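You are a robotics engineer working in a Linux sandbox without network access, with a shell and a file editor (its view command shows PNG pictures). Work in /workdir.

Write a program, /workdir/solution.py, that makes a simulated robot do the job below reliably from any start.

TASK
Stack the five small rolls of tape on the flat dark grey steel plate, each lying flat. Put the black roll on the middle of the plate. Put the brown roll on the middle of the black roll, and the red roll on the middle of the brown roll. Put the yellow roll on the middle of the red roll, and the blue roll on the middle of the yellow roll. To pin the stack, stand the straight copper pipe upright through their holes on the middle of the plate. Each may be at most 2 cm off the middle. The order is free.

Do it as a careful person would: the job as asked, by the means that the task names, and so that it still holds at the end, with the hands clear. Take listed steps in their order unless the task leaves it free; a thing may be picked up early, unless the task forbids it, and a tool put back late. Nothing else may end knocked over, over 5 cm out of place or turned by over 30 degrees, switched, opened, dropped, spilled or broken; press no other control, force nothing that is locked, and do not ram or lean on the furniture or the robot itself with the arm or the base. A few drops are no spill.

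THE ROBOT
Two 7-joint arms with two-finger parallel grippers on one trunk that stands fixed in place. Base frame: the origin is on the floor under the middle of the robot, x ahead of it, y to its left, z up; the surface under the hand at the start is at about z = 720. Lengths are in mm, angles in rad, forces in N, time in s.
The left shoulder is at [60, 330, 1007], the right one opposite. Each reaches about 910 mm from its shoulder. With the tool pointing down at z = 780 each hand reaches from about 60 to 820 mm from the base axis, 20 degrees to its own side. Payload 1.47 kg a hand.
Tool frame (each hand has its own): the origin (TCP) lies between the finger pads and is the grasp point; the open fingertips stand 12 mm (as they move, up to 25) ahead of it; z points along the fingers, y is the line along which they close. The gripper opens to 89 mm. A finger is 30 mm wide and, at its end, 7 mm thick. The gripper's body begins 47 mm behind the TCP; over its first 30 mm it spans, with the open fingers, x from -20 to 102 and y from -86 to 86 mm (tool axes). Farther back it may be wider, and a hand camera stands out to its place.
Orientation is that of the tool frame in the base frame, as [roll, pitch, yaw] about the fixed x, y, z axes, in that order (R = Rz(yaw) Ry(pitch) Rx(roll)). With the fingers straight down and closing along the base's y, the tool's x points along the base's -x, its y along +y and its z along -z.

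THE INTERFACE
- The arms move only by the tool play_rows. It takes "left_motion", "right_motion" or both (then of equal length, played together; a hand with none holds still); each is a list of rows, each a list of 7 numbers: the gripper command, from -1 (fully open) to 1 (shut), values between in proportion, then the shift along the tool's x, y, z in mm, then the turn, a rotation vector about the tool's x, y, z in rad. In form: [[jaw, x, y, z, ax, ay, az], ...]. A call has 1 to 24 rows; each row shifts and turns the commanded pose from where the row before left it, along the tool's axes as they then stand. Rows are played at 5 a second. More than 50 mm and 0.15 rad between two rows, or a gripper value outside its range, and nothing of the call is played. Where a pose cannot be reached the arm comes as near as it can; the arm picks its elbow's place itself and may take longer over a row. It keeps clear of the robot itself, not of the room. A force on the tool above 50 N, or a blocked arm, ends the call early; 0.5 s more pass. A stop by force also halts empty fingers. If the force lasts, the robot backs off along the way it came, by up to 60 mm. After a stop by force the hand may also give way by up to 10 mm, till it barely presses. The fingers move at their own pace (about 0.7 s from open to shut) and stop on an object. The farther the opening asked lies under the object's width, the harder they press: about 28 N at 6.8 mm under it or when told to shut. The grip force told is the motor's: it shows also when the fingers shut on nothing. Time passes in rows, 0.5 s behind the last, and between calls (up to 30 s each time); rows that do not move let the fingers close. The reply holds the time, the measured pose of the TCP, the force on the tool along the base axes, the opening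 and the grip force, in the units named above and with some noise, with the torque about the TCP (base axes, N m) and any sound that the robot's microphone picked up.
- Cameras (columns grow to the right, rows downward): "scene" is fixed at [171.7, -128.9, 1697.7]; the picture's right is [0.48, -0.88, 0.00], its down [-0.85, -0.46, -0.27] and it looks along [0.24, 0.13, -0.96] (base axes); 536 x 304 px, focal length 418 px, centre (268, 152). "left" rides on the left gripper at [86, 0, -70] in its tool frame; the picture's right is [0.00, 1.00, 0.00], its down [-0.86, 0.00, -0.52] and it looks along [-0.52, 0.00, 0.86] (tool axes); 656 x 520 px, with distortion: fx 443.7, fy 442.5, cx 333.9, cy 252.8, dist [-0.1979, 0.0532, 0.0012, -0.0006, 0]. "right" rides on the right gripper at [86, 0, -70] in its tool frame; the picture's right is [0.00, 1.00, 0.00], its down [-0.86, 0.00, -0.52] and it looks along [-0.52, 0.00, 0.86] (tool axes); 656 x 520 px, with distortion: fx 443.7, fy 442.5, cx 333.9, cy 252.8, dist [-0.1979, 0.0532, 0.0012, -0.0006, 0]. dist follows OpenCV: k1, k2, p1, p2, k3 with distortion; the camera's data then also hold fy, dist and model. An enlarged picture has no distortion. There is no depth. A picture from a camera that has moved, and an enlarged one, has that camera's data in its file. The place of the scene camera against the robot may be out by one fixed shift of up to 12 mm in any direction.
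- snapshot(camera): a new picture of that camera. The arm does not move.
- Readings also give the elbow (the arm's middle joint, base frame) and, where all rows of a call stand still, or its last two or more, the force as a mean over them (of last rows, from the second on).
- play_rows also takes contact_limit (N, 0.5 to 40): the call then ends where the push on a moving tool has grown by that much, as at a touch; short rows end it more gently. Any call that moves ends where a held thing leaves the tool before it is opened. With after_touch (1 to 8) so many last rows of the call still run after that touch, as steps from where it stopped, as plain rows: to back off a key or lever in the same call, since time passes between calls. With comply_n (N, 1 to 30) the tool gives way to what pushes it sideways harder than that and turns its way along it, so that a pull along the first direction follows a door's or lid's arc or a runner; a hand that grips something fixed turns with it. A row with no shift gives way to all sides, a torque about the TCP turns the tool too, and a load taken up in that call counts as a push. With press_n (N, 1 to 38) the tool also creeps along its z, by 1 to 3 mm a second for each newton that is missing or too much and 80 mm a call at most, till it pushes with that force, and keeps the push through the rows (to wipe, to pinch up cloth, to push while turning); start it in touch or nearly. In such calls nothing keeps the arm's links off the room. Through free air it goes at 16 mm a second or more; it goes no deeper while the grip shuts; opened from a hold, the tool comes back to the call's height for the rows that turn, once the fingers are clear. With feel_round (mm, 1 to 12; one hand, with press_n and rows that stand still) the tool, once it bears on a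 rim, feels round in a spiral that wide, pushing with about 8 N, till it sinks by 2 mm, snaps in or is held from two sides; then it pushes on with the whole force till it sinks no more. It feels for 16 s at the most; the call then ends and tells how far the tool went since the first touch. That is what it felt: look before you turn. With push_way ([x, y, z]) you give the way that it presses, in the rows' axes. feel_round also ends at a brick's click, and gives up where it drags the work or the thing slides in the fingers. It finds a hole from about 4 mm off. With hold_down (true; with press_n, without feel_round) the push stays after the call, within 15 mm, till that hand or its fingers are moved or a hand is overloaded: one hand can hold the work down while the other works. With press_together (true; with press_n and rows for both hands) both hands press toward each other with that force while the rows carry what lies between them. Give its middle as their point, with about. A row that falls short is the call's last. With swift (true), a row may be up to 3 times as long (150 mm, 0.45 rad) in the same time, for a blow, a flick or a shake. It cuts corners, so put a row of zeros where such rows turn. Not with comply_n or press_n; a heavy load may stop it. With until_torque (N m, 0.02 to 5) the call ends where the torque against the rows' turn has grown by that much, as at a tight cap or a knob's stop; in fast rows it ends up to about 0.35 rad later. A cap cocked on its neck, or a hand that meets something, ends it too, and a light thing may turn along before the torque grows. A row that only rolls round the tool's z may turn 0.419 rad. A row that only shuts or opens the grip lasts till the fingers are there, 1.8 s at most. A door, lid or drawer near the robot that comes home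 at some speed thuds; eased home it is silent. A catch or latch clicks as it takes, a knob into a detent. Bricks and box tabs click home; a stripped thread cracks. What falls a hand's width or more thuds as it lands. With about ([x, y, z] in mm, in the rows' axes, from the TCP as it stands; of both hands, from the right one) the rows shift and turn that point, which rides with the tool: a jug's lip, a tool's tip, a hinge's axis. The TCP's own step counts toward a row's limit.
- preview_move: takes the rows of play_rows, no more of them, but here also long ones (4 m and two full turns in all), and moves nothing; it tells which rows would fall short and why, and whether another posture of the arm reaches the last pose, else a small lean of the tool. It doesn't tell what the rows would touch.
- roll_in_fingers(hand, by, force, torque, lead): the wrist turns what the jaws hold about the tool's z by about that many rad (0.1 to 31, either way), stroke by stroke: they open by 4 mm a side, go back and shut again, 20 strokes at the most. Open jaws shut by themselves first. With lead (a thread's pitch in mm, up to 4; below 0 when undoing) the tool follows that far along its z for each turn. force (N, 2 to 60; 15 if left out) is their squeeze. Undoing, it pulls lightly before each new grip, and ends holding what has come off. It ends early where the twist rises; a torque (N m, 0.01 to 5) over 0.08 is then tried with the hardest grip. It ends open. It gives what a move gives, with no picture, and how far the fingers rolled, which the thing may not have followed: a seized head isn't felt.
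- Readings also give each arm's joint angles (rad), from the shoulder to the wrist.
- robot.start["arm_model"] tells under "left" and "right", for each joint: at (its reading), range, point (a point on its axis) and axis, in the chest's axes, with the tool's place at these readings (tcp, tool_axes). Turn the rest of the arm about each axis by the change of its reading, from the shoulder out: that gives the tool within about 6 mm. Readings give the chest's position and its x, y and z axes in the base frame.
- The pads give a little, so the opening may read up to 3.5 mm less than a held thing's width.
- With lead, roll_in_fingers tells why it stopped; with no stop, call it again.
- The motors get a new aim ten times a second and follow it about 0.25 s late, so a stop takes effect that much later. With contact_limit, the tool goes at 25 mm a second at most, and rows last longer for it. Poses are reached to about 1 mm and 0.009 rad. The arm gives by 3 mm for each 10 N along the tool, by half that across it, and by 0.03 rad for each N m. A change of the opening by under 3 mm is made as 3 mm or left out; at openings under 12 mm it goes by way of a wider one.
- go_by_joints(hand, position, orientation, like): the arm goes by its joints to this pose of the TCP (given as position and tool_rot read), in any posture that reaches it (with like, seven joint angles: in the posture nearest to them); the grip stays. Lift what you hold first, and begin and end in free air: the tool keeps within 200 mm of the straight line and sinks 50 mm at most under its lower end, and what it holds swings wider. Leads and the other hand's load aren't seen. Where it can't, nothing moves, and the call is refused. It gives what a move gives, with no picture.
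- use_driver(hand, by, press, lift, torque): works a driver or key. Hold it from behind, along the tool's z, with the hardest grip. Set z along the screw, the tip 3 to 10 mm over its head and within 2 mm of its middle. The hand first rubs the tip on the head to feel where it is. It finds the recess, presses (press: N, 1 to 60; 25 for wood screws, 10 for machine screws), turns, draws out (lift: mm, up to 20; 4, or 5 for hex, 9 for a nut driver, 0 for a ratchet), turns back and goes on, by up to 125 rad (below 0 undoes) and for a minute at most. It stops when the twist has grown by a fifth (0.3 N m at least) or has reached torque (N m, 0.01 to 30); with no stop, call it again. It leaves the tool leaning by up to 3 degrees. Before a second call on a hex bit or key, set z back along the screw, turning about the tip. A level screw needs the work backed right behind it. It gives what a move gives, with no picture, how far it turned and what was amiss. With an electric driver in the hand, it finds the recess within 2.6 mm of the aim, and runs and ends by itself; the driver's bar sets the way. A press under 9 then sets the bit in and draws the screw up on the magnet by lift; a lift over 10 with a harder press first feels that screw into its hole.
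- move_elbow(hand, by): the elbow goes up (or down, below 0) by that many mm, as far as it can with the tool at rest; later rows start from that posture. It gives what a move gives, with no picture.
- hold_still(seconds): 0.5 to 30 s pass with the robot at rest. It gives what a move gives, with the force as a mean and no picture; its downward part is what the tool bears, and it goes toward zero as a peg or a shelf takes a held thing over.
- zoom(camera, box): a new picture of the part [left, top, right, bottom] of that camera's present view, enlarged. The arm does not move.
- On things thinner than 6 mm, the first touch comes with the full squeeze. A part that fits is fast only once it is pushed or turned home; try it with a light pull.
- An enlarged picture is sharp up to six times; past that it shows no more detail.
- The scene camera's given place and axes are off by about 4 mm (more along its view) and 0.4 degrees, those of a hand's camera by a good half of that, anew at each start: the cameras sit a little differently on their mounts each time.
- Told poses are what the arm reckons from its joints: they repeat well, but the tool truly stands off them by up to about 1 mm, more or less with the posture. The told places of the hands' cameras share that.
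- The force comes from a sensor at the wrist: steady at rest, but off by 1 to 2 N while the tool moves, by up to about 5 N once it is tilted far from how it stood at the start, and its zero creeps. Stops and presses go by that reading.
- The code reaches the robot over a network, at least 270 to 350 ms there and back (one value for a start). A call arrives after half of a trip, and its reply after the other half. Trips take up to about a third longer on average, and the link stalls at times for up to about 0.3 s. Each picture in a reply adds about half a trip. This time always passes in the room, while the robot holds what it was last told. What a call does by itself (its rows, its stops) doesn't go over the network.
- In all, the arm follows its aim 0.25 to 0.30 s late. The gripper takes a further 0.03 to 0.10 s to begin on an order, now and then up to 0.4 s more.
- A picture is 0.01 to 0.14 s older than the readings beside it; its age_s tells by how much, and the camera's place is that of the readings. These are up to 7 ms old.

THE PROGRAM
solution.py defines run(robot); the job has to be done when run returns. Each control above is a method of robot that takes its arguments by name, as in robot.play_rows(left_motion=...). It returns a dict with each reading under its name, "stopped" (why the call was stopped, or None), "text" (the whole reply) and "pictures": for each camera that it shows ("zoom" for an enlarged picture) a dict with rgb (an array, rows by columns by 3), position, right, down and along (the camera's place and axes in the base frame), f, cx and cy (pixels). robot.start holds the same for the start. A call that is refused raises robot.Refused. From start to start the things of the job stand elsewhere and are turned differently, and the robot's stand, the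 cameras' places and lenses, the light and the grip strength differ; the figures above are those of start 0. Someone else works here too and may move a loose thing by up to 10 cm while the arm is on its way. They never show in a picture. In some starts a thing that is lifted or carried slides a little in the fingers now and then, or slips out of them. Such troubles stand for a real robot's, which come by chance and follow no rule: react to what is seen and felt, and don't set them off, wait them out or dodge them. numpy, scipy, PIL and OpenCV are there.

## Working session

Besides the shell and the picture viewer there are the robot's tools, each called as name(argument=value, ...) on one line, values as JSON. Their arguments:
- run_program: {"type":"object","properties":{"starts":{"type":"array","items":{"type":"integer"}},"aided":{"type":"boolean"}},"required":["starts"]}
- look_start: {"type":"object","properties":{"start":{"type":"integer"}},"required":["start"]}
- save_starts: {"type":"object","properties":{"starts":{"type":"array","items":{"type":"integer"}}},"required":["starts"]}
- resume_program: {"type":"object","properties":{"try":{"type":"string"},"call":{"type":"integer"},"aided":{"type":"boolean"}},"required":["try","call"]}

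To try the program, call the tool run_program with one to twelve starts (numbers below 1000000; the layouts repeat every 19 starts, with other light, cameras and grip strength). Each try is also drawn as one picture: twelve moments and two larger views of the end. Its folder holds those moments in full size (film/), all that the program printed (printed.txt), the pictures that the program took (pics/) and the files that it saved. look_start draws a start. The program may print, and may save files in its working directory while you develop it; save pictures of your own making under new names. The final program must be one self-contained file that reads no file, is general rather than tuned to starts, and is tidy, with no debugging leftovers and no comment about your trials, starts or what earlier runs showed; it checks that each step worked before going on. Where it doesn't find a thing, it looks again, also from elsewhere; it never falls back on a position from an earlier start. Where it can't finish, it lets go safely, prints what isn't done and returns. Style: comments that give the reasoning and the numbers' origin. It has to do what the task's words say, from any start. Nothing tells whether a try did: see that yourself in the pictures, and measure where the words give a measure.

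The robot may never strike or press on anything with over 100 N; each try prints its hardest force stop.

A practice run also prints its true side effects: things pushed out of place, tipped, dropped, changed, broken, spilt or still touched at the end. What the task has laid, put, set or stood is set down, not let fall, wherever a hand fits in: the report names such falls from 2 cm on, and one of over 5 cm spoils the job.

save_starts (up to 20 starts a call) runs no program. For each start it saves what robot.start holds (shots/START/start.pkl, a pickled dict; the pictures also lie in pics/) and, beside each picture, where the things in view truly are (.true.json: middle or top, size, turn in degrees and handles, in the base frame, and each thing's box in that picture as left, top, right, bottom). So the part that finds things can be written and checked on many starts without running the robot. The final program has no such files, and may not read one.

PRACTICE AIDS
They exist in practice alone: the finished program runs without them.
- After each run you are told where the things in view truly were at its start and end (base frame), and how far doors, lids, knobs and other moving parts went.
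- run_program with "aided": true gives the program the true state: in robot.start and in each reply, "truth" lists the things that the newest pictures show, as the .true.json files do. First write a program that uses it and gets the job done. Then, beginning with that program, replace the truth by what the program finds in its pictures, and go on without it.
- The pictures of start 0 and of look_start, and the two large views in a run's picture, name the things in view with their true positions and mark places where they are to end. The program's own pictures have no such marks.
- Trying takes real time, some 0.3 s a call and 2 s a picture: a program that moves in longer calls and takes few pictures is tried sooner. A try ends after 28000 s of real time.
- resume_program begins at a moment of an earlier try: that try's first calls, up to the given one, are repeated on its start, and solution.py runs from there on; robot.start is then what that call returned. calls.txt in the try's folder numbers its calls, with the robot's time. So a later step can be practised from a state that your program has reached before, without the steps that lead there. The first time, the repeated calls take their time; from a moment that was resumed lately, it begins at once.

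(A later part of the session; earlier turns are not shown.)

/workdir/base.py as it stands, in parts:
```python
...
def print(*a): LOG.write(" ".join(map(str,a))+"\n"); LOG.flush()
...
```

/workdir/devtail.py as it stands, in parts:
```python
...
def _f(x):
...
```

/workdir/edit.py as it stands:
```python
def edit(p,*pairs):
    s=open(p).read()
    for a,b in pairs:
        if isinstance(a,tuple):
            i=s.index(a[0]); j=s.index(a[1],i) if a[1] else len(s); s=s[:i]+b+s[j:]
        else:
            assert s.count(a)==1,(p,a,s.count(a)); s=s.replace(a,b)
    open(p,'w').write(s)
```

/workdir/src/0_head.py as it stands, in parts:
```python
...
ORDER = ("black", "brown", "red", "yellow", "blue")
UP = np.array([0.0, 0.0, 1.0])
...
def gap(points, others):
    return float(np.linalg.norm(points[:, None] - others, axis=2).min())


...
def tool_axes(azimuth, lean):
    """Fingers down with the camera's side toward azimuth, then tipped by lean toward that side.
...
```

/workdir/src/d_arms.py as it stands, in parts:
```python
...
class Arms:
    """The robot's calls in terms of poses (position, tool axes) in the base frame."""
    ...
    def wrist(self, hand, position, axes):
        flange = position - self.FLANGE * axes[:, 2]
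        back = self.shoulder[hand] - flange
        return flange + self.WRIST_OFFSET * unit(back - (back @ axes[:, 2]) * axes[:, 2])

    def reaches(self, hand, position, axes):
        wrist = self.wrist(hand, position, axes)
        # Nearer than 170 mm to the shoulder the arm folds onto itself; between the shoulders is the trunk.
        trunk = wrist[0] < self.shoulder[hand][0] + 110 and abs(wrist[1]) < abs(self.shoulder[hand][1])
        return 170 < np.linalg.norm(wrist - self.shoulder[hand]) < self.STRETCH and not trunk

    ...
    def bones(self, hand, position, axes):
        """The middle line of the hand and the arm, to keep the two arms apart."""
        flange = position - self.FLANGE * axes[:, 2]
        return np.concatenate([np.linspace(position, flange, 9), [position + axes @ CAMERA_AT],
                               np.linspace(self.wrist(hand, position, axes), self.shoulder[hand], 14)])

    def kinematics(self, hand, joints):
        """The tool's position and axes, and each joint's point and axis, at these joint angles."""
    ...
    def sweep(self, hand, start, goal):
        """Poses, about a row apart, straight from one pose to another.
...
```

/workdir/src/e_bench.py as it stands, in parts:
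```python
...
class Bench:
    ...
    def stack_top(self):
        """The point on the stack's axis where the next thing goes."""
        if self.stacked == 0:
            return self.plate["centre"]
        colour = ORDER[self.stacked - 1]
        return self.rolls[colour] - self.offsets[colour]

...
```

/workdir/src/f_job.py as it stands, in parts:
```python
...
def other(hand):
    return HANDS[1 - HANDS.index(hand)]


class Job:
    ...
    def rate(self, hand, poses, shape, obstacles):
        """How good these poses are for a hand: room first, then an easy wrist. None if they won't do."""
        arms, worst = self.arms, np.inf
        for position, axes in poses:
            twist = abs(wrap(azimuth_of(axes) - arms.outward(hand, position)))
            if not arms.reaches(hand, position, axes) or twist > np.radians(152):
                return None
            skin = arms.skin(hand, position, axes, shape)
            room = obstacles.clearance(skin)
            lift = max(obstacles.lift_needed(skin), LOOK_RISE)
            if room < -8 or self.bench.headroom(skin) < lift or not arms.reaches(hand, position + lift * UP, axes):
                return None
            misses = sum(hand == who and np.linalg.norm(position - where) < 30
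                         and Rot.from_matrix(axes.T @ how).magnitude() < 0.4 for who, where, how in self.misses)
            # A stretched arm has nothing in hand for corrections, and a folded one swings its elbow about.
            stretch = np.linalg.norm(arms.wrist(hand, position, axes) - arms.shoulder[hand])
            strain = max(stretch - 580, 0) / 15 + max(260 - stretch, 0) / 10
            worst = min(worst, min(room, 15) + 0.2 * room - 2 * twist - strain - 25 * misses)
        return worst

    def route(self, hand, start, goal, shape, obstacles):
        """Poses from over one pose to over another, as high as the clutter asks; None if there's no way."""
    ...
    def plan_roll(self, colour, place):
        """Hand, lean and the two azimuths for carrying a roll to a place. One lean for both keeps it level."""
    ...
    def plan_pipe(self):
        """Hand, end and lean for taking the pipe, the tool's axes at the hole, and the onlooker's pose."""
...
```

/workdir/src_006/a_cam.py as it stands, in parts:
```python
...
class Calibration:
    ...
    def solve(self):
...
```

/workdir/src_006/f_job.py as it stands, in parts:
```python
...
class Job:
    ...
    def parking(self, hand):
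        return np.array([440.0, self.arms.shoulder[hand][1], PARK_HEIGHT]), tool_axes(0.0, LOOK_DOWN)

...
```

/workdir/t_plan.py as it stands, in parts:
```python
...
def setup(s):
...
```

```bash
cd /workdir && cat > /tmp/e.py <<'E'
exec(open('/workdir/edit.py').read())
edit('src/f_job.py',
 ('''            # A stretched arm has nothing in hand for corrections, and a folded one swings its elbow about.
            stretch = np.linalg.norm(arms.wrist(hand, position, axes) - arms.shoulder[hand])
            strain = max(stretch - 580, 0) / 15 + max(260 - stretch, 0) / 10
''','''            # A stretched arm has nothing in hand for corrections, and a folded one swings its elbow about.
            stretch = np.linalg.norm(arms.wrist(hand, position, axes) - arms.shoulder[hand])
            strain = max(stretch - 580, 0) / 15 + max(210 - stretch, 0) / 15
'''))
E
python3 /tmp/e.py; cat > /tmp/a.py <<'E'
__name__='x'
exec(open('/workdir/t_plan.py').read())
P=[]
for s in range(19):
    job,b=setup(s)
    def wk(hand,stops,shape,ob):
        arms=job.arms; path=[]; stops=[arms.parking(hand),*stops,arms.parking(hand)]
        for a,g in zip(stops,stops[1:]):
            way=job.route(hand,a,g,shape,ob)
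            if way is None: return False
            path+=arms.sweep(hand,a,way[0])+way+arms.sweep(hand,way[-1],g)
        if not all(arms.reaches(hand,*p) for p in path): return False
        rest=arms.bones(other(hand),*arms.parking(other(hand)))
        if any(gap(arms.bones(hand,*pose),rest)<150 for pose in path): return False
        P.append((s,hand,{3:'look',5:'roll',6:'pipe'}[len(stops)],path,stops[1])); return True
    job.workable=wk
    for c in ORDER:
        job.plan_roll(c,b.stack_top()); b.rolls[c]=b.stack_top()+18.2*UP; b.offsets[c]=np.zeros(3); b.stacked+=1
    job.plan_pipe()
pickle.dump(P,open('paths.pkl','wb')); print(len(P))
E
python3 /tmp/a.py; cat > t_home.py <<'E'
__name__='x'
exec(open('/workdir/t_plan.py').read())
P=pickle.load(open('paths.pkl','rb')); job,b=setup(3); A=job.arms
def sim(hand,j,path):
    tr=[];sv=[];ez=[]
    for goal,ga in path:
        for _ in range(2):
            p,ax,pts,hs=A.kinematics(hand,j); e=np.append((goal-p)/1000,Rot.from_matrix(ga@ax.T).as_rotvec()); J=np.vstack([np.cross(hs,p-pts).T/1000,hs.T]); j=j+J.T@np.linalg.solve(J@J.T+1e-5*np.eye(6),e)
        tr.append(j); sv.append(np.linalg.svd(J)[1][-1]); ez.append(pts[3][2])
    return np.array(tr),min(sv),min(ez)
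def ev(like,verbose=False):
    res={}
    for s,h,kind,path,first in P:
        j=sim(h,np.array(like,float),[A.parking(h)]*4)[0][-1]
        tr,sv,ez=sim(h,j,path); lo,hi=np.transpose(A.model[h]['range'])
        room=np.minimum(tr-lo,hi-tr).min(0); room[3]=9
        res.setdefault(kind,[]).append((room.min(),sv,ez))
        if verbose and (room.min()<0.3): print(s,h,kind,_f(first),room.argmin()+1,room.min().round(2),round(sv,3))
    print(np.round(j,2),*['%s ok %d/%d sv10 %.3f ez %d |'%(k,(np.array(v)[:,0]>0.3).sum(),len(v),np.percentile(np.array(v)[:,1],10),np.array(v)[:,2].min()) for k,v in res.items()],flush=True)
if len(sys.argv)<2:
  for like in ([0,-.75,0,2.62,0,.74,0],[.3,-.78,-.26,2.6,-.3,.78,.23],[-.3,-.78,.26,2.6,.3,.78,-.23],[.77,-.92,-.58,2.57,-.74,.96,.56],[-.77,-.92,.58,2.57,.74,.96,-.56],
             [.77-np.pi,.92,np.pi-.58,2.57,-.74,.96,.56],[np.pi-.77,.92,.58-np.pi,2.57,.74,.96,-.56],[1.07-np.pi,1.13,np.pi-.72,2.54,-1,1.19,.76],[np.pi-1.07,1.13,.72-np.pi,2.54,1,1.19,-.76]): ev(like)
E
python3 t_home.py
```

```text
133
[ 0.   -0.76 -0.    2.62  0.    0.74  0.  ] roll ok 92/95 sv10 0.012 ez 1070 | pipe ok 0/19 sv10 0.012 ez 1190 | look ok 19/19 sv10 0.081 ez 1097 |
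[ 0.3  -0.78 -0.25  2.61 -0.31  0.77  0.23] roll ok 89/95 sv10 0.011 ez 717 | pipe ok 0/19 sv10 0.004 ez 792 | look ok 19/19 sv10 0.100 ez 1061 |
[-0.3  -0.78  0.25  2.61  0.31  0.77 -0.23] roll ok 76/95 sv10 0.010 ez 804 | pipe ok 0/19 sv10 0.027 ez 763 | look ok 19/19 sv10 0.034 ez 1102 |
[ 0.76 -0.93 -0.58  2.57 -0.74  0.95  0.57] roll ok 71/95 sv10 0.007 ez 711 | pipe ok 0/19 sv10 0.023 ez 1125 | look ok 19/19 sv10 0.012 ez 991 |
[-0.76 -0.93  0.58  2.57  0.74  0.95 -0.57] roll ok 64/95 sv10 0.004 ez 709 | pipe ok 12/19 sv10 0.024 ez 1144 | look ok 19/19 sv10 0.105 ez 1214 |
[-2.38  0.93  2.56  2.57 -0.74  0.95  0.57] roll ok 34/95 sv10 0.007 ez 712 | pipe ok 17/19 sv10 0.023 ez 1126 | look ok 19/19 sv10 0.012 ez 991 |
[ 2.38  0.93 -2.56  2.57  0.74  0.95 -0.57] roll ok 62/95 sv10 0.004 ez 709 | pipe ok 0/19 sv10 0.024 ez 1144 | look ok 0/19 sv10 0.105 ez 1214 |
[-2.06  1.12  2.42  2.53 -1.    1.19  0.76] roll ok 88/95 sv10 0.052 ez 1042 | pipe ok 11/19 sv10 0.013 ez 713 | look ok 19/19 sv10 0.043 ez 957 |
[ 2.06  1.12 -2.42  2.53  1.    1.19 -0.76] roll ok 95/95 sv10 0.093 ez 1011 | pipe ok 0/19 sv10 0.013 ez 1152 | look ok 17/19 sv10 0.022 ez 722 |
```

```bash
cd /workdir && cat > t_home.py <<'E'
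__name__='x'
exec(open('/workdir/t_plan.py').read())
job,b=setup(3); A=job.arms
def sim(hand,j,path):
    tr=[];sv=[];ez=[];ey=[]
    for goal,ga in path:
        for _ in range(2):
            p,ax,pts,hs=A.kinematics(hand,j); e=np.append((goal-p)/1000,Rot.from_matrix(ga@ax.T).as_rotvec()); J=np.vstack([np.cross(hs,p-pts).T/1000,hs.T]); j=j+J.T@np.linalg.solve(J@J.T+1e-5*np.eye(6),e)
        tr.append(j); sv.append(np.linalg.svd(J)[1][-1]); ez.append(pts[3][2]); ey.append(pts[3][1]*(1 if hand=='left' else -1))
    return np.array(tr),min(sv),min(ez),min(ey),max(ey)
def paths(lean,x=440):
    P=[]
    Arms.parking=lambda self,hand:(np.array([x,self.shoulder[hand][1],1060.]),tool_axes(0,np.radians(lean)))
    for s in range(19):
        job,b=setup(s)
        def wk(hand,stops,shape,ob):
            arms=job.arms; path=[]; stops=[arms.parking(hand),*stops,arms.parking(hand)]
            for a,g in zip(stops,stops[1:]):
                way=job.route(hand,a,g,shape,ob)
                if way is None: return False
                path+=arms.sweep(hand,a,way[0])+way+arms.sweep(hand,way[-1],g)
            if not all(arms.reaches(hand,*p) for p in path): return False
            rest=arms.bones(other(hand),*arms.parking(other(hand)))
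            if any(gap(arms.bones(hand,*pose),rest)<150 for pose in path): return False
            P.append((s,hand,{3:'look',5:'roll',6:'pipe'}[len(stops)],path,stops[1])); return True
        job.workable=wk
        for c in ORDER:
            job.plan_roll(c,b.stack_top()); b.rolls[c]=b.stack_top()+18.2*UP; b.offsets[c]=np.zeros(3); b.stacked+=1
        job.plan_pipe()
    return P
def ev(P,like):
    res={}
    for s,h,kind,path,first in P:
        j=sim(h,np.array(like,float),[A.parking(h)]*5)[0][-1]
        tr,sv,ez,y0,y1=sim(h,j,path); lo,hi=np.transpose(A.model[h]['range'])
        room=np.minimum(tr-lo,hi-tr).min(0); room[3]=9
        res.setdefault(kind,[]).append((room.min(),sv,ez,y0,y1))
    print(np.round(j,2),*['%s ok %d/%d sv10 %.3f ez %d ey %d..%d |'%(k,(v[:,0]>0.4).sum(),len(v),np.percentile(v[:,1],10),np.percentile(v[:,2],5),np.percentile(v[:,3],5),np.percentile(v[:,4],95)) for k,v in ((k,np.array(v)) for k,v in res.items())],flush=True)
if len(sys.argv)>1:
    lean=float(sys.argv[1]); P=paths(lean); print('lean',lean)
    for sg in (-1,1):
        for j2 in (0.3,0.55,0.8): ev(P,[sg*1.6,j2,-sg*1.6,2.0,sg*j2,1.3,0])
E
(python3 t_home.py -15 > /tmp/p1 & python3 t_home.py 0 > /tmp/p2; wait); cat /tmp/p1 /tmp/p2
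```

```text
lean -15.0
[-2.06  0.21  2.17  1.86 -0.14  1.66  0.15] roll ok 13/95 sv10 0.008 ez 1101 ey 109..458 | pipe ok 0/19 sv10 0.032 ez 1189 ey 142..387 | look ok 19/19 sv10 0.100 ez 1049 ey 374..608 |
[-1.81  0.33  2.    1.86 -0.24  1.69  0.25] roll ok 40/95 sv10 0.005 ez 1102 ey 95..496 | pipe ok 0/19 sv10 0.028 ez 1184 ey 125..420 | look ok 19/19 sv10 0.059 ez 1018 ey 407..611 |
[-1.66  0.47  1.94  1.85 -0.34  1.73  0.36] roll ok 79/95 sv10 0.006 ez 1084 ey 138..514 | pipe ok 9/19 sv10 0.005 ez 811 ey 214..534 | look ok 18/19 sv10 0.029 ez 994 ey 418..616 |
[ 2.06  0.21 -2.17  1.86  0.14  1.66 -0.15] roll ok 30/95 sv10 0.005 ez 1084 ey 98..440 | pipe ok 0/19 sv10 0.015 ez 1136 ey 123..436 | look ok 0/19 sv10 0.106 ez 1256 ey 204..359 |
[ 1.81  0.33 -2.    1.86  0.24  1.69 -0.25] roll ok 81/95 sv10 0.005 ez 1080 ey 76..443 | pipe ok 0/19 sv10 0.021 ez 1181 ey 118..372 | look ok 14/19 sv10 0.090 ez 1244 ey 178..375 |
[ 1.66  0.47 -1.94  1.85  0.34  1.73 -0.36] roll ok 91/95 sv10 0.024 ez 1065 ey 61..403 | pipe ok 0/19 sv10 0.018 ez 1178 ey 111..379 | look ok 18/19 sv10 0.091 ez 1232 ey 158..393 |
lean 0.0
[-2.77  0.36  2.83  2.11 -0.11  1.37  0.1 ] roll ok 0/95 sv10 0.010 ez 1126 ey 144..428 | pipe ok 0/19 sv10 0.012 ez 1191 ey 179..383 | look ok 0/19 sv10 0.074 ez 1099 ey 351..606 |
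[-2.21  0.49  2.41  2.1  -0.32  1.43  0.3 ] roll ok 11/95 sv10 0.009 ez 1043 ey 111..485 | pipe ok 0/19 sv10 0.020 ez 1188 ey 136..439 | look ok 19/19 sv10 0.098 ez 1041 ey 426..608 |
[-1.98  0.61  2.27  2.09 -0.46  1.49  0.43] roll ok 57/95 sv10 0.006 ez 1034 ey 90..510 | pipe ok 6/19 sv10 0.009 ez 718 ey 117..569 | look ok 19/19 sv10 0.039 ez 1002 ey 471..614 |
[ 2.77  0.36 -2.83  2.11  0.11  1.37 -0.1 ] roll ok 0/95 sv10 0.008 ez 1110 ey 176..474 | pipe ok 0/19 sv10 0.007 ez 719 ey 98..537 | look ok 0/19 sv10 0.062 ez 1258 ey 285..452 |
[ 2.21  0.49 -2.4   2.1   0.32  1.43 -0.3 ] roll ok 41/95 sv10 0.005 ez 1087 ey 93..488 | pipe ok 0/19 sv10 0.002 ez 710 ey 54..484 | look ok 0/19 sv10 0.126 ez 1252 ey 204..349 |
[ 1.98  0.61 -2.27  2.09  0.46  1.49 -0.43] roll ok 84/95 sv10 0.012 ez 1059 ey 61..477 | pipe ok 0/19 sv10 0.013 ez 1177 ey 111..397 | look ok 15/19 sv10 0.134 ez 1232 ey 164..376 |
```

```bash
cd /workdir && ls && wc -l src/*.py && cat build.sh && cat src/0_head.py src/a_cam.py
```

```text
base.py
bench_008_start10.pkl
bench_008_start14.pkl
bench_008_start16.pkl
bench_008_start3.pkl
build.sh
dev.py
devtail.py
edit.py
ik.py
paths.pkl
pics
runs
segs.pkl
shots
solution.py
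src
src_006
start0
t_col.py
t_fp.py
t_home.py
t_list.py
t_map.py
t_map2.py
t_out.py
t_plan.py
t_pp.py
t_rect.py
t_ring.py
t_ring2.py
t_survey.py
  162 src/0_head.py
  106 src/a_cam.py
  168 src/b_map.py
  344 src/c_find.py
  183 src/d_arms.py
  156 src/e_bench.py
  579 src/f_job.py
 1698 total
#!/bin/bash
cd /workdir
python3 - "$1" <<'PY'
import glob,sys
s='\n\n'.join(open(f).read() for f in sorted(glob.glob('src/*.py')))
if sys.argv[1]=='dev': s+=open('devtail.py').read()
open('solution.py','w').write(s)
compile(s,'solution.py','exec'); print(len(s.splitlines()),'lines')
PY
"""Stack five rolls of tape on the steel plate and pin them with the copper pipe.

Both hand cameras first survey the bench from above. Those pictures give the places of the things,
the cameras' own mounting errors and a height map of the clutter, against which every grasp and
every path is checked. Each roll is looked at again just before it is taken, measured in the
fingers, set down by touch and measured once more. The pipe goes in last: one hand takes it by an
end and turns it upright while the other hand's camera lines it up with the hole from the side.
After any setback the program puts down what it holds, surveys again and goes on from what it sees.

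Lengths are in mm and angles in rad, in the base frame unless said otherwise.
"""
import itertools

import cv2
import numpy as np
from scipy import ndimage
from scipy.optimize import least_squares
from scipy.spatial import cKDTree
from scipy.spatial.transform import Rotation as Rot

HANDS = ("left", "right")
ORDER = ("black", "brown", "red", "yellow", "blue")
UP = np.array([0.0, 0.0, 1.0])

# The bench top's height, and the sizes of the things of the job.
TABLE = 720.0
ROLL_RADIUS, ROLL_HEIGHT = 29.0, 18.2
CORE_RADIUS = 17.8  # outer edge of a roll's white core, whose wall is 2 mm thick
PLATE_SIZE, PLATE_HEIGHT = np.array([140.0, 120.0]), 12.0
PLATE_HOLES = np.array([58.0, 48.0])  # screw holes, from the plate's middle
PIPE_RADIUS, PIPE_LENGTH = 11.0, 120.0

# The tapes' hues, as log(red / green) and log(blue / green).
HUES = {"black": (0.05, -0.03), "brown": (0.47, -0.25), "red": (1.1, -0.1),
        "yellow": (0.17, -1.45), "blue": (-0.42, 0.58)}

# The hand camera in tool axes; its columns are the picture's right, its down and its view.
CAMERA_AT = np.array([86.0, 0.0, -70.0])
CAMERA_AXES = np.array([[0.0, -0.8563, -0.5165], [1.0, 0.0, 0.0], [0.0, -0.5165, 0.8563]])
LOOK_DOWN = np.radians(31)  # the tool's lean at which that camera looks straight down
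FULL_OPENING = 89.0
ROLL_OPENING, PIPE_OPENING = 75.0, 42.0  # 8 to 10 mm to spare on either side


class Setback(Exception):
    """A step didn't work, or the bench isn't as it was believed to be."""


# ---------------------------------------------------------------------------------------- geometry

def unit(vector):
    return np.asarray(vector, float) / np.linalg.norm(vector)


def heading(angle):
    return np.array([np.cos(angle), np.sin(angle), 0.0])


def bearing(vector):
    return float(np.arctan2(vector[1], vector[0]))


def wrap(angle):
    return (angle + np.pi) % (2 * np.pi) - np.pi


def level(vector):
    return np.array([vector[0], vector[1], 0.0])


def apart(one, other):
    """Distance as seen from above."""
    return float(np.hypot(one[0] - other[0], one[1] - other[1]))


def gap(points, others):
    return float(np.linalg.norm(points[:, None] - others, axis=2).min())


def angle_between(one, other):
    return float(np.arctan2(np.linalg.norm(np.cross(one, other)), one @ other))


def turn_onto(vector, goal):
    """The smallest rotation that brings one unit vector onto another."""
    return Rot.align_vectors([goal], [vector])[0].as_matrix()


def across(axis):
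    """Two unit vectors square to an axis and to each other."""
    first = unit(np.cross([0.0, 1.0, 0.0] if abs(axis[1]) < 0.9 else [1.0, 0.0, 0.0], axis))
    return first, np.cross(axis, first)


def circle_points(centre, axis, radii, count):
    """Points on circles round an axis, indexed by angle and by radius."""
    first, second = across(axis)
    angles = np.arange(count) * 2 * np.pi / count
    spokes = np.cos(angles)[:, None] * first + np.sin(angles)[:, None] * second
    return centre + spokes[:, None] * np.asarray(radii, float)[None, :, None]


def rod_points(start, end, radius, step=8.0):
    """Points on the skin of a cylinder."""
    ring = circle_points(np.zeros(3), unit(end - start), [radius], int(2 * np.pi * radius / step) + 4)[:, 0]
    return (np.linspace(start, end, int(np.linalg.norm(end - start) / step) + 2)[:, None] + ring).reshape(-1, 3)


def box_points(low, high, step=7.0):
    """Points on the skin of a box."""
    grid = np.stack(np.meshgrid(*[np.linspace(a, b, int((b - a) / step) + 2) for a, b in zip(low, high)]), -1)
    grid = grid.reshape(-1, 3)
    return grid[(np.isclose(grid, low) | np.isclose(grid, high)).any(1)]


def tool_axes(azimuth, lean):
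    """Fingers down with the camera's side toward azimuth, then tipped by lean toward that side.

    The fingers close along a level line at any lean, so leaning gains reach without tilting
    what they take."""
    z = heading(azimuth) * np.sin(lean) - UP * np.cos(lean)
    x = heading(azimuth) * np.cos(lean) + UP * np.sin(lean)
    return np.column_stack([x, np.cross(z, x), z])


def azimuth_of(axes):
    return bearing(np.cross(UP, axes[:, 1]))


def tip_reach(width):
    """How far the fingertips stand ahead of the TCP; the linkage carries them forward as it shuts."""
    return float(np.interp(width, [0, 22, 40, 58, 71, 80, 89], [24.5, 25, 24, 21.3, 18.3, 15.5, 12]))


def pad_drop(width, lean):
    """How far the lowest corner of the 30 mm wide pads hangs under the TCP."""
    return tip_reach(width) * np.cos(lean) + 15 * abs(np.sin(lean))


def finger_boxes(width):
    """Boxes (low corner, high corner) in tool axes round the pads, the fingers and their links."""
    tip, half = tip_reach(width), width / 2
    parts = [((-15, half, tip - 40), (15, half + 8, tip)),
             ((-8, half, tip - 40), (8, half + 14, tip - 9)),
             ((-14, half - 1, tip - 52), (14, half + 17, tip - 38)),
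             ((-14, min(half, 12 + half / 2), -48), (14, half + 15, tip - 45)),
             ((-8, half + 8, tip - 85), (8, half / 1.2 + 50, tip - 52))]
    boxes = []
    for low, high in parts:
        boxes.append((np.array(low, float), np.array(high, float)))
        boxes.append((np.array([low[0], -high[1], low[2]], float), np.array([high[0], -low[1], high[2]], float)))
    return boxes


def hand_points(width):
    """The hand's skin in tool axes, as measured in pictures that one hand took of the other."""
    boxes = finger_boxes(width) + [((-24, -52, -80), (34, 52, -47)), ((-38, -52, -150), (38, 52, -80)),
                                   ((-57, -35, -118), (-30, 35, -78))]
    camera = box_points((-15, -14, -27), (15, 14, 0)) @ CAMERA_AXES.T + CAMERA_AT
    stalk = rod_points(np.array([38.0, 0, -118]), np.array([86.0, 0, -88]), 7)
    wrist = rod_points(np.array([0.0, 0, -150]), np.array([0.0, 0, -280]), 48, 14)
    return np.concatenate([box_points(low, high) for low, high in boxes] + [camera, stalk, wrist])
# ---------------------------------------------------------------------------------------- pictures

class View:
    """One picture with its camera: projects base-frame points to pixels and back."""

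    def __init__(self, picture, hand=None):
        self.rgb = np.ascontiguousarray(picture["rgb"][:, :, :3])
        self.hand = hand
        self.told_position = np.array(picture["position"], float)
        axes = np.column_stack([picture["right"], picture["down"], picture["along"]])
        self.told_axes = Rot.from_matrix(axes).as_matrix()
        self.position, self.axes = self.told_position, self.told_axes
        self.told_focal = np.array([picture["f"], picture.get("fy", picture["f"])], float)
        self.focal, self.bloom = self.told_focal, 0.0
        # The told centre counts from the picture's corner, OpenCV from the first pixel's middle.
        self.centre = np.array([picture["cx"], picture["cy"]], float) - 0.5
        self.dist = np.array(picture.get("dist", np.zeros(5)), float)
        self.image = self.rgb.astype(np.float32)
        self.free = np.ones(self.rgb.shape[:2], np.uint8)

    def correct(self, error):
        """Apply the camera's errors: shift (mm) and turn (rad) in its own axes, the share by which
        its focal length is off, and by how many pixels a white edge blooms outward."""
        self.position = self.told_position + self.told_axes @ error[:3]
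        self.axes = self.told_axes @ Rot.from_rotvec(error[3:6]).as_matrix()
        self.focal, self.bloom = self.told_focal * (1 + error[6]), error[7]

    def pixels(self, local):
        """Pixels of points given in the camera's axes; far off the picture for those behind it."""
        depth = np.maximum(local[..., 2], 1e-3)
        x, y = np.clip(local[..., 0] / depth, -3, 3), np.clip(local[..., 1] / depth, -3, 3)
        k1, k2, p1, p2, k3 = self.dist
        r2 = x * x + y * y
        gain = 1 + r2 * (k1 + r2 * (k2 + r2 * k3))
        gain = np.where(r2 > 1.6, 2.0, gain)  # beyond the corners the lens model may fold back
        u = x * gain + 2 * p1 * x * y + p2 * (r2 + 2 * x * x)
        v = y * gain + p1 * (r2 + 2 * y * y) + 2 * p2 * x * y
        return np.stack([u, v], -1) * self.focal + self.centre

    def project(self, points):
        return self.pixels((np.asarray(points, float) - self.position) @ self.axes)

    def local_rays(self, pixels):
        """Rays through these pixels, in the camera's axes."""
        matrix = np.array([[self.focal[0], 0, self.centre[0]], [0, self.focal[1], self.centre[1]], [0, 0, 1]])
        flat = cv2.undistortPointsIter(np.asarray(pixels, float).reshape(-1, 1, 2), matrix, self.dist, None, None,
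                                       (cv2.TERM_CRITERIA_COUNT, 20, 0))[:, 0]
        return np.column_stack([flat, np.ones(len(flat))])

    def sample(self, pixels):
        """Colours at a 2-D array of pixels, and whether each shows the room (not a finger)."""
        where = np.ascontiguousarray(pixels, np.float32)
        colours = cv2.remap(self.image, where, None, cv2.INTER_LINEAR, borderMode=cv2.BORDER_REPLICATE)
        return colours, cv2.remap(self.free, where, None, cv2.INTER_NEAREST) > 0

    def mask_fingers(self, width):
        """Blank out the hand's own fingers and their links at this opening."""
        for low, high in finger_boxes(width):
            corners = np.array(list(itertools.product(*zip(low - 2, high + 2))))
            edges = np.concatenate([np.linspace(a, b, 6) for a in corners for b in corners])
            outline = self.pixels((edges - CAMERA_AT) @ CAMERA_AXES)
            cv2.fillConvexPoly(self.free, cv2.convexHull(np.clip(outline, -2000, 2000).astype(np.int32)), 0)


class Calibration:
    """Each hand camera's errors, from rolls that were seen from several sides and distances."""

    # What is to be expected of the errors: shift, turn, focal length and bloom.
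    SPREAD = np.array([2.5, 2.5, 2.5, 0.005, 0.005, 0.005, 0.01, 0.5])

    def __init__(self):
        self.error = {hand: np.zeros(8) for hand in HANDS}
        self.sightings = []

    def add(self, ring, mark, z):
        """Note a sight of a ring at height z. Sights with the same mark are of the same, unmoved roll."""
        view = ring["view"]
        rim = view.project(circle_points(ring["centre"], ring["axis"], [ring["radius"]], 4)[:, 0])
        rays = view.local_rays(rim)
        rays[:, :2] *= view.focal / view.told_focal
        self.sightings.append((HANDS.index(view.hand), mark, z, view.told_position, view.told_axes, rays,
                               view.told_focal[0]))

    def solve(self):
        if not self.sightings:
            return
        side, marks, z, position, axes, rays, focal = (np.array(column) for column in zip(*self.sightings))
        marks = np.unique(marks, return_inverse=True)[1]

        def misfit(scaled):
            error = (scaled.reshape(2, 8) * self.SPREAD)[side]
            eye = position + np.einsum("nij,nj->ni", axes, error[:, :3])
            local = rays.copy()
            local[..., :2] /= 1 + error[:, 6, None, None]
            way = np.einsum("nij,nkj->nki", axes @ Rot.from_rotvec(error[:, 3:6]).as_matrix(), local)
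            rim = eye[:, None] + way * ((z - eye[:, 2])[:, None] / way[..., 2])[..., None]
            centre = rim.mean(1)
            pixel = np.linalg.norm(centre - eye, axis=1) / focal
            size = np.linalg.norm(rim - centre[:, None], axis=2).mean(1) - CORE_RADIUS - error[:, 7] * pixel
            off = [(c - (np.bincount(marks, c) / np.bincount(marks))[marks]) for c in centre[:, :2].T]
            # The told poses scatter by about 0.4 mm, an edge's place by a fifth of a pixel.
            return np.concatenate([off[0] / 0.4, off[1] / 0.4, size / (0.05 + 0.2 * pixel), scaled])

        start = np.concatenate([self.error[hand] / self.SPREAD for hand in HANDS])
        fit = least_squares(misfit, start, loss="soft_l1", f_scale=2.0)
        self.error = dict(zip(HANDS, fit.x.reshape(2, 8) * self.SPREAD))
```

```bash
cd /workdir && cat src/d_arms.py
```

```text
# ------------------------------------------------------------------------------------ moving the arms

class Arms:
    """The robot's calls in terms of poses (position, tool axes) in the base frame."""

    # From the arm model: the wrist lies 247 mm behind the TCP and 76 mm off the tool's axis,
    # and at most 649 mm from the shoulder. The last 15 mm are left unused.
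    FLANGE, WRIST_OFFSET, STRETCH = 247.0, 76.0, 634.0
    # The joints when parked: the whole arm in one upright plane, so that none is near an end.
    HOME = np.array([0.0, -0.75, 0.0, 2.62, 0.0, 0.74, 0.0])

    def __init__(self, robot):
        self.robot, self.reading = robot, robot.start
        self.chest, self.model = np.array(robot.start["chest position"]), robot.start["arm_model"]
        self.shoulder = {hand: self.chest + self.model[hand]["point"][0] for hand in HANDS}
        self.aim = {hand: self.pose(hand) for hand in HANDS}
        self.opening = {hand: FULL_OPENING for hand in HANDS}

    def pose(self, hand):
        return (np.array(self.reading[hand + "_position"], float),
                Rot.from_euler("xyz", self.reading[hand + "_tool_rot"]).as_matrix())

    def width(self, hand):
        return self.reading[hand + "_gripper_width"]

    def joints(self, hand):
        return np.array(self.reading[hand + "_joint angles"])

    def parking(self, hand):
        """High over the bench's front edge; a change of posture may sink 50 mm from there."""
        return np.array([440.0, self.shoulder[hand][1], HIGH + 70]), tool_axes(0.0, LOOK_DOWN)

    # -- the arm's shape

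    def outward(self, hand, position):
        return bearing(position - self.shoulder[hand])

    def wrist(self, hand, position, axes):
        flange = position - self.FLANGE * axes[:, 2]
        back = self.shoulder[hand] - flange
        return flange + self.WRIST_OFFSET * unit(back - (back @ axes[:, 2]) * axes[:, 2])

    def reaches(self, hand, position, axes):
        wrist = self.wrist(hand, position, axes)
        # Nearer than 170 mm to the shoulder the arm folds onto itself; between the shoulders is the trunk.
        trunk = wrist[0] < self.shoulder[hand][0] + 110 and abs(wrist[1]) < abs(self.shoulder[hand][1])
        return 170 < np.linalg.norm(wrist - self.shoulder[hand]) < self.STRETCH and not trunk

    def skin(self, hand, position, axes, shape):
        """Points on a shape that rides with the tool, and on the forearm; the elbow stands above that line."""
        wrist = self.wrist(hand, position, axes)
        back = unit(self.shoulder[hand] - wrist)
        return np.concatenate([position + shape @ axes.T, rod_points(wrist - 45 * back, wrist + 250 * back, 52, 20)])

    def bones(self, hand, position, axes):
        """The middle line of the hand and the arm, to keep the two arms apart."""
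        flange = position - self.FLANGE * axes[:, 2]
        return np.concatenate([np.linspace(position, flange, 9), [position + axes @ CAMERA_AT],
                               np.linspace(self.wrist(hand, position, axes), self.shoulder[hand], 14)])

    def kinematics(self, hand, joints):
        """The tool's position and axes, and each joint's point and axis, at these joint angles."""
        model = self.model[hand]
        points, hinges = np.array(model["point"]), np.array(model["axis"])
        turn, shift = np.eye(3), self.chest
        for k, step in enumerate(Rot.from_rotvec(hinges * (joints - model["at"])[:, None]).as_matrix()):
            pivot = turn @ points[k] + shift
            turn = turn @ step
            shift = pivot - turn @ points[k]
            points[k], hinges[k] = pivot, turn @ hinges[k]
        return turn @ model["tcp"] + shift, turn @ np.transpose(model["tool_axes"]), points, hinges

    def foretell(self, hand, path):
        """Points on the forearm all along a path from the parking place; None if a joint would near its end.

        The arm follows its rows with the least joint motion, so its posture can be worked out."""
        joints, forearm = self.HOME, []
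        # 0.3 rad are kept in hand for corrections. The elbow's ends are a matter of reach.
        low, high = np.transpose(self.model[hand]["range"]) + np.outer([0.3, -0.3], [1, 1, 1, 0, 1, 1, 1])
        for goal, goal_axes in path:
            for _ in range(2):
                position, axes, points, hinges = self.kinematics(hand, joints)
                error = np.append((goal - position) / 1000, Rot.from_matrix(goal_axes @ axes.T).as_rotvec())
                jacobian = np.vstack([np.cross(hinges, position - points).T / 1000, hinges.T])
                joints = joints + jacobian.T @ np.linalg.solve(jacobian @ jacobian.T + 1e-5 * np.eye(6), error)
            if (joints < low).any() or (joints > high).any() or not self.reaches(hand, goal, goal_axes):
                return None
            # The forearm runs 340 mm along the fifth joint's axis and bulges along the sixth's.
            back = hinges[4] * np.sign(hinges[4] @ (points[3] - points[4]))
            rod = rod_points(points[4] - 45 * back, points[4] + 380 * back, 52, 25)
            forearm += [rod + aside * hinges[5] for aside in (-55, 0, 55)]
        return np.concatenate(forearm)

    # -- motions

    def sweep(self, hand, start, goal):
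        """Poses, about a row apart, straight from one pose to another.

        The last joint can't pass the pose in which the camera faces the shoulder, so the tool
        turns the other way round."""
        azimuths, leans = [], []
        for position, axes in (start, goal):
            outward = self.outward(hand, position)
            azimuths.append(outward + wrap(azimuth_of(axes) - outward))
            leans.append(Rot.from_rotvec(-azimuths[-1] * UP) * Rot.from_matrix(axes))
        tip = (leans[0].inv() * leans[1]).as_rotvec()
        count = int(np.ceil(max(np.linalg.norm(goal[0] - start[0]) / 36,
                                np.hypot(azimuths[1] - azimuths[0], np.linalg.norm(tip)) / 0.12, 1))) + 1
        turns = (Rot.from_rotvec(np.outer(np.linspace(*azimuths, count), UP)) * leans[0]
                 * Rot.from_rotvec(np.outer(np.linspace(0, 1, count), tip)))
        return list(zip(np.linspace(start[0], goal[0], count), turns.as_matrix()))

    def rows(self, hand, path, step):
        """Rows that lead through a path's poses, at most step mm and 0.13 rad each (the limit is 0.15)."""
        jaw = float(np.clip(1 - 2 * self.opening[hand] / FULL_OPENING, -1, 1))
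        rows, (position, axes) = [], self.aim[hand]
        for goal, goal_axes in path:
            turn = Rot.from_matrix(axes.T @ goal_axes).as_rotvec()
            count = int(np.ceil(max(np.linalg.norm(goal - position) / step, np.linalg.norm(turn) / 0.13, 1e-3)))
            for k in range(count):
                now = axes @ Rot.from_rotvec(turn * k / count).as_matrix()
                rows.append([jaw, *(now.T @ (goal - position) / count).tolist(), *(turn / count).tolist()])
            position, axes = goal, goal_axes
        return rows

    def play(self, paths, step=40.0, touch=None):
        """Move one or both hands along their paths; with touch (N), stop at a push that strong.

        Returns whether all rows were played and the hands arrived."""
        rows = {hand: self.rows(hand, path, step) for hand, path in paths.items()}
        count = max(map(len, rows.values())) + (0 if touch else 1)  # a row at rest lets the arm settle
        for motion in rows.values():
            motion += [[motion[0][0]] + [0.0] * 6] * (count - len(motion))
        options = {"contact_limit": touch} if touch else {}
        for first in range(0, count, 24):
            motions = {hand + "_motion": motion[first:first + 24] for hand, motion in rows.items()}
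            self.reading = self.robot.play_rows(**motions, **options)
            cut_short = bool(self.reading["stopped"]) or "out of reach" in self.reading["text"]
            if cut_short:
                break
        done = not cut_short
        for hand, path in paths.items():
            (position, axes), (goal, goal_axes) = self.pose(hand), path[-1]
            arrived = np.linalg.norm(position - goal) < 8 and Rot.from_matrix(axes.T @ goal_axes).magnitude() < 0.06
            done = done and arrived
            # Rows go on from the commanded pose; after a stop that is about where the tool stands.
            self.aim[hand] = (goal, goal_axes) if arrived and not cut_short else (position, axes)
        return done

    def shift(self, hand, by, step=40.0, touch=None):
        position, axes = self.aim[hand]
        return self.play({hand: [(position + by, axes)]}, step, touch)

    def trim(self, hand, position, axes):
        """Go to a pose near by as the readings see it, whatever lies between them and the commanded pose."""
        (aim, aim_axes), (now, now_axes) = self.aim[hand], self.pose(hand)
        return self.play({hand: [(aim + position - now, axes @ now_axes.T @ aim_axes)]}, 20.0)

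    def grip(self, hand, opening):
        self.opening[hand] = opening
        self.reading = self.robot.play_rows(**{hand + "_motion": self.rows(hand, [self.aim[hand]], 1.0)})

    def draw_in(self):
        """From wherever the hands start to the parking places, with nothing known of the bench yet.

        Up and toward the shoulder leads away from all that stands or hangs there."""
        paths = {}
        for hand in HANDS:
            (position, axes), parking, joints = self.pose(hand), self.parking(hand), self.joints(hand)
            out = level(position - self.shoulder[hand])
            position = level(self.shoulder[hand]) + unit(out) * min(np.linalg.norm(out), 400) + parking[0][2] * UP
            # Undoing half of the last joint's turn settles which way round the tool has to go.
            axes = Rot.from_rotvec(-self.kinematics(hand, joints)[3][6] * joints[6] / 2).as_matrix() @ axes
            paths[hand] = self.sweep(hand, (position, axes), parking)
        self.play(paths)

    def straighten(self, hand):
        """Bring a parked arm, whose elbow drifts as it works, back into the posture that plans begin from."""
        if np.abs(self.joints(hand) - self.HOME).max() > 0.15:
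            position, axes = self.parking(hand)
            self.reading = self.robot.go_by_joints(hand=hand, position=position.tolist(), like=self.HOME.tolist(),
                                                   orientation=Rot.from_matrix(axes).as_euler("xyz").tolist())
            self.aim[hand] = self.pose(hand)
```

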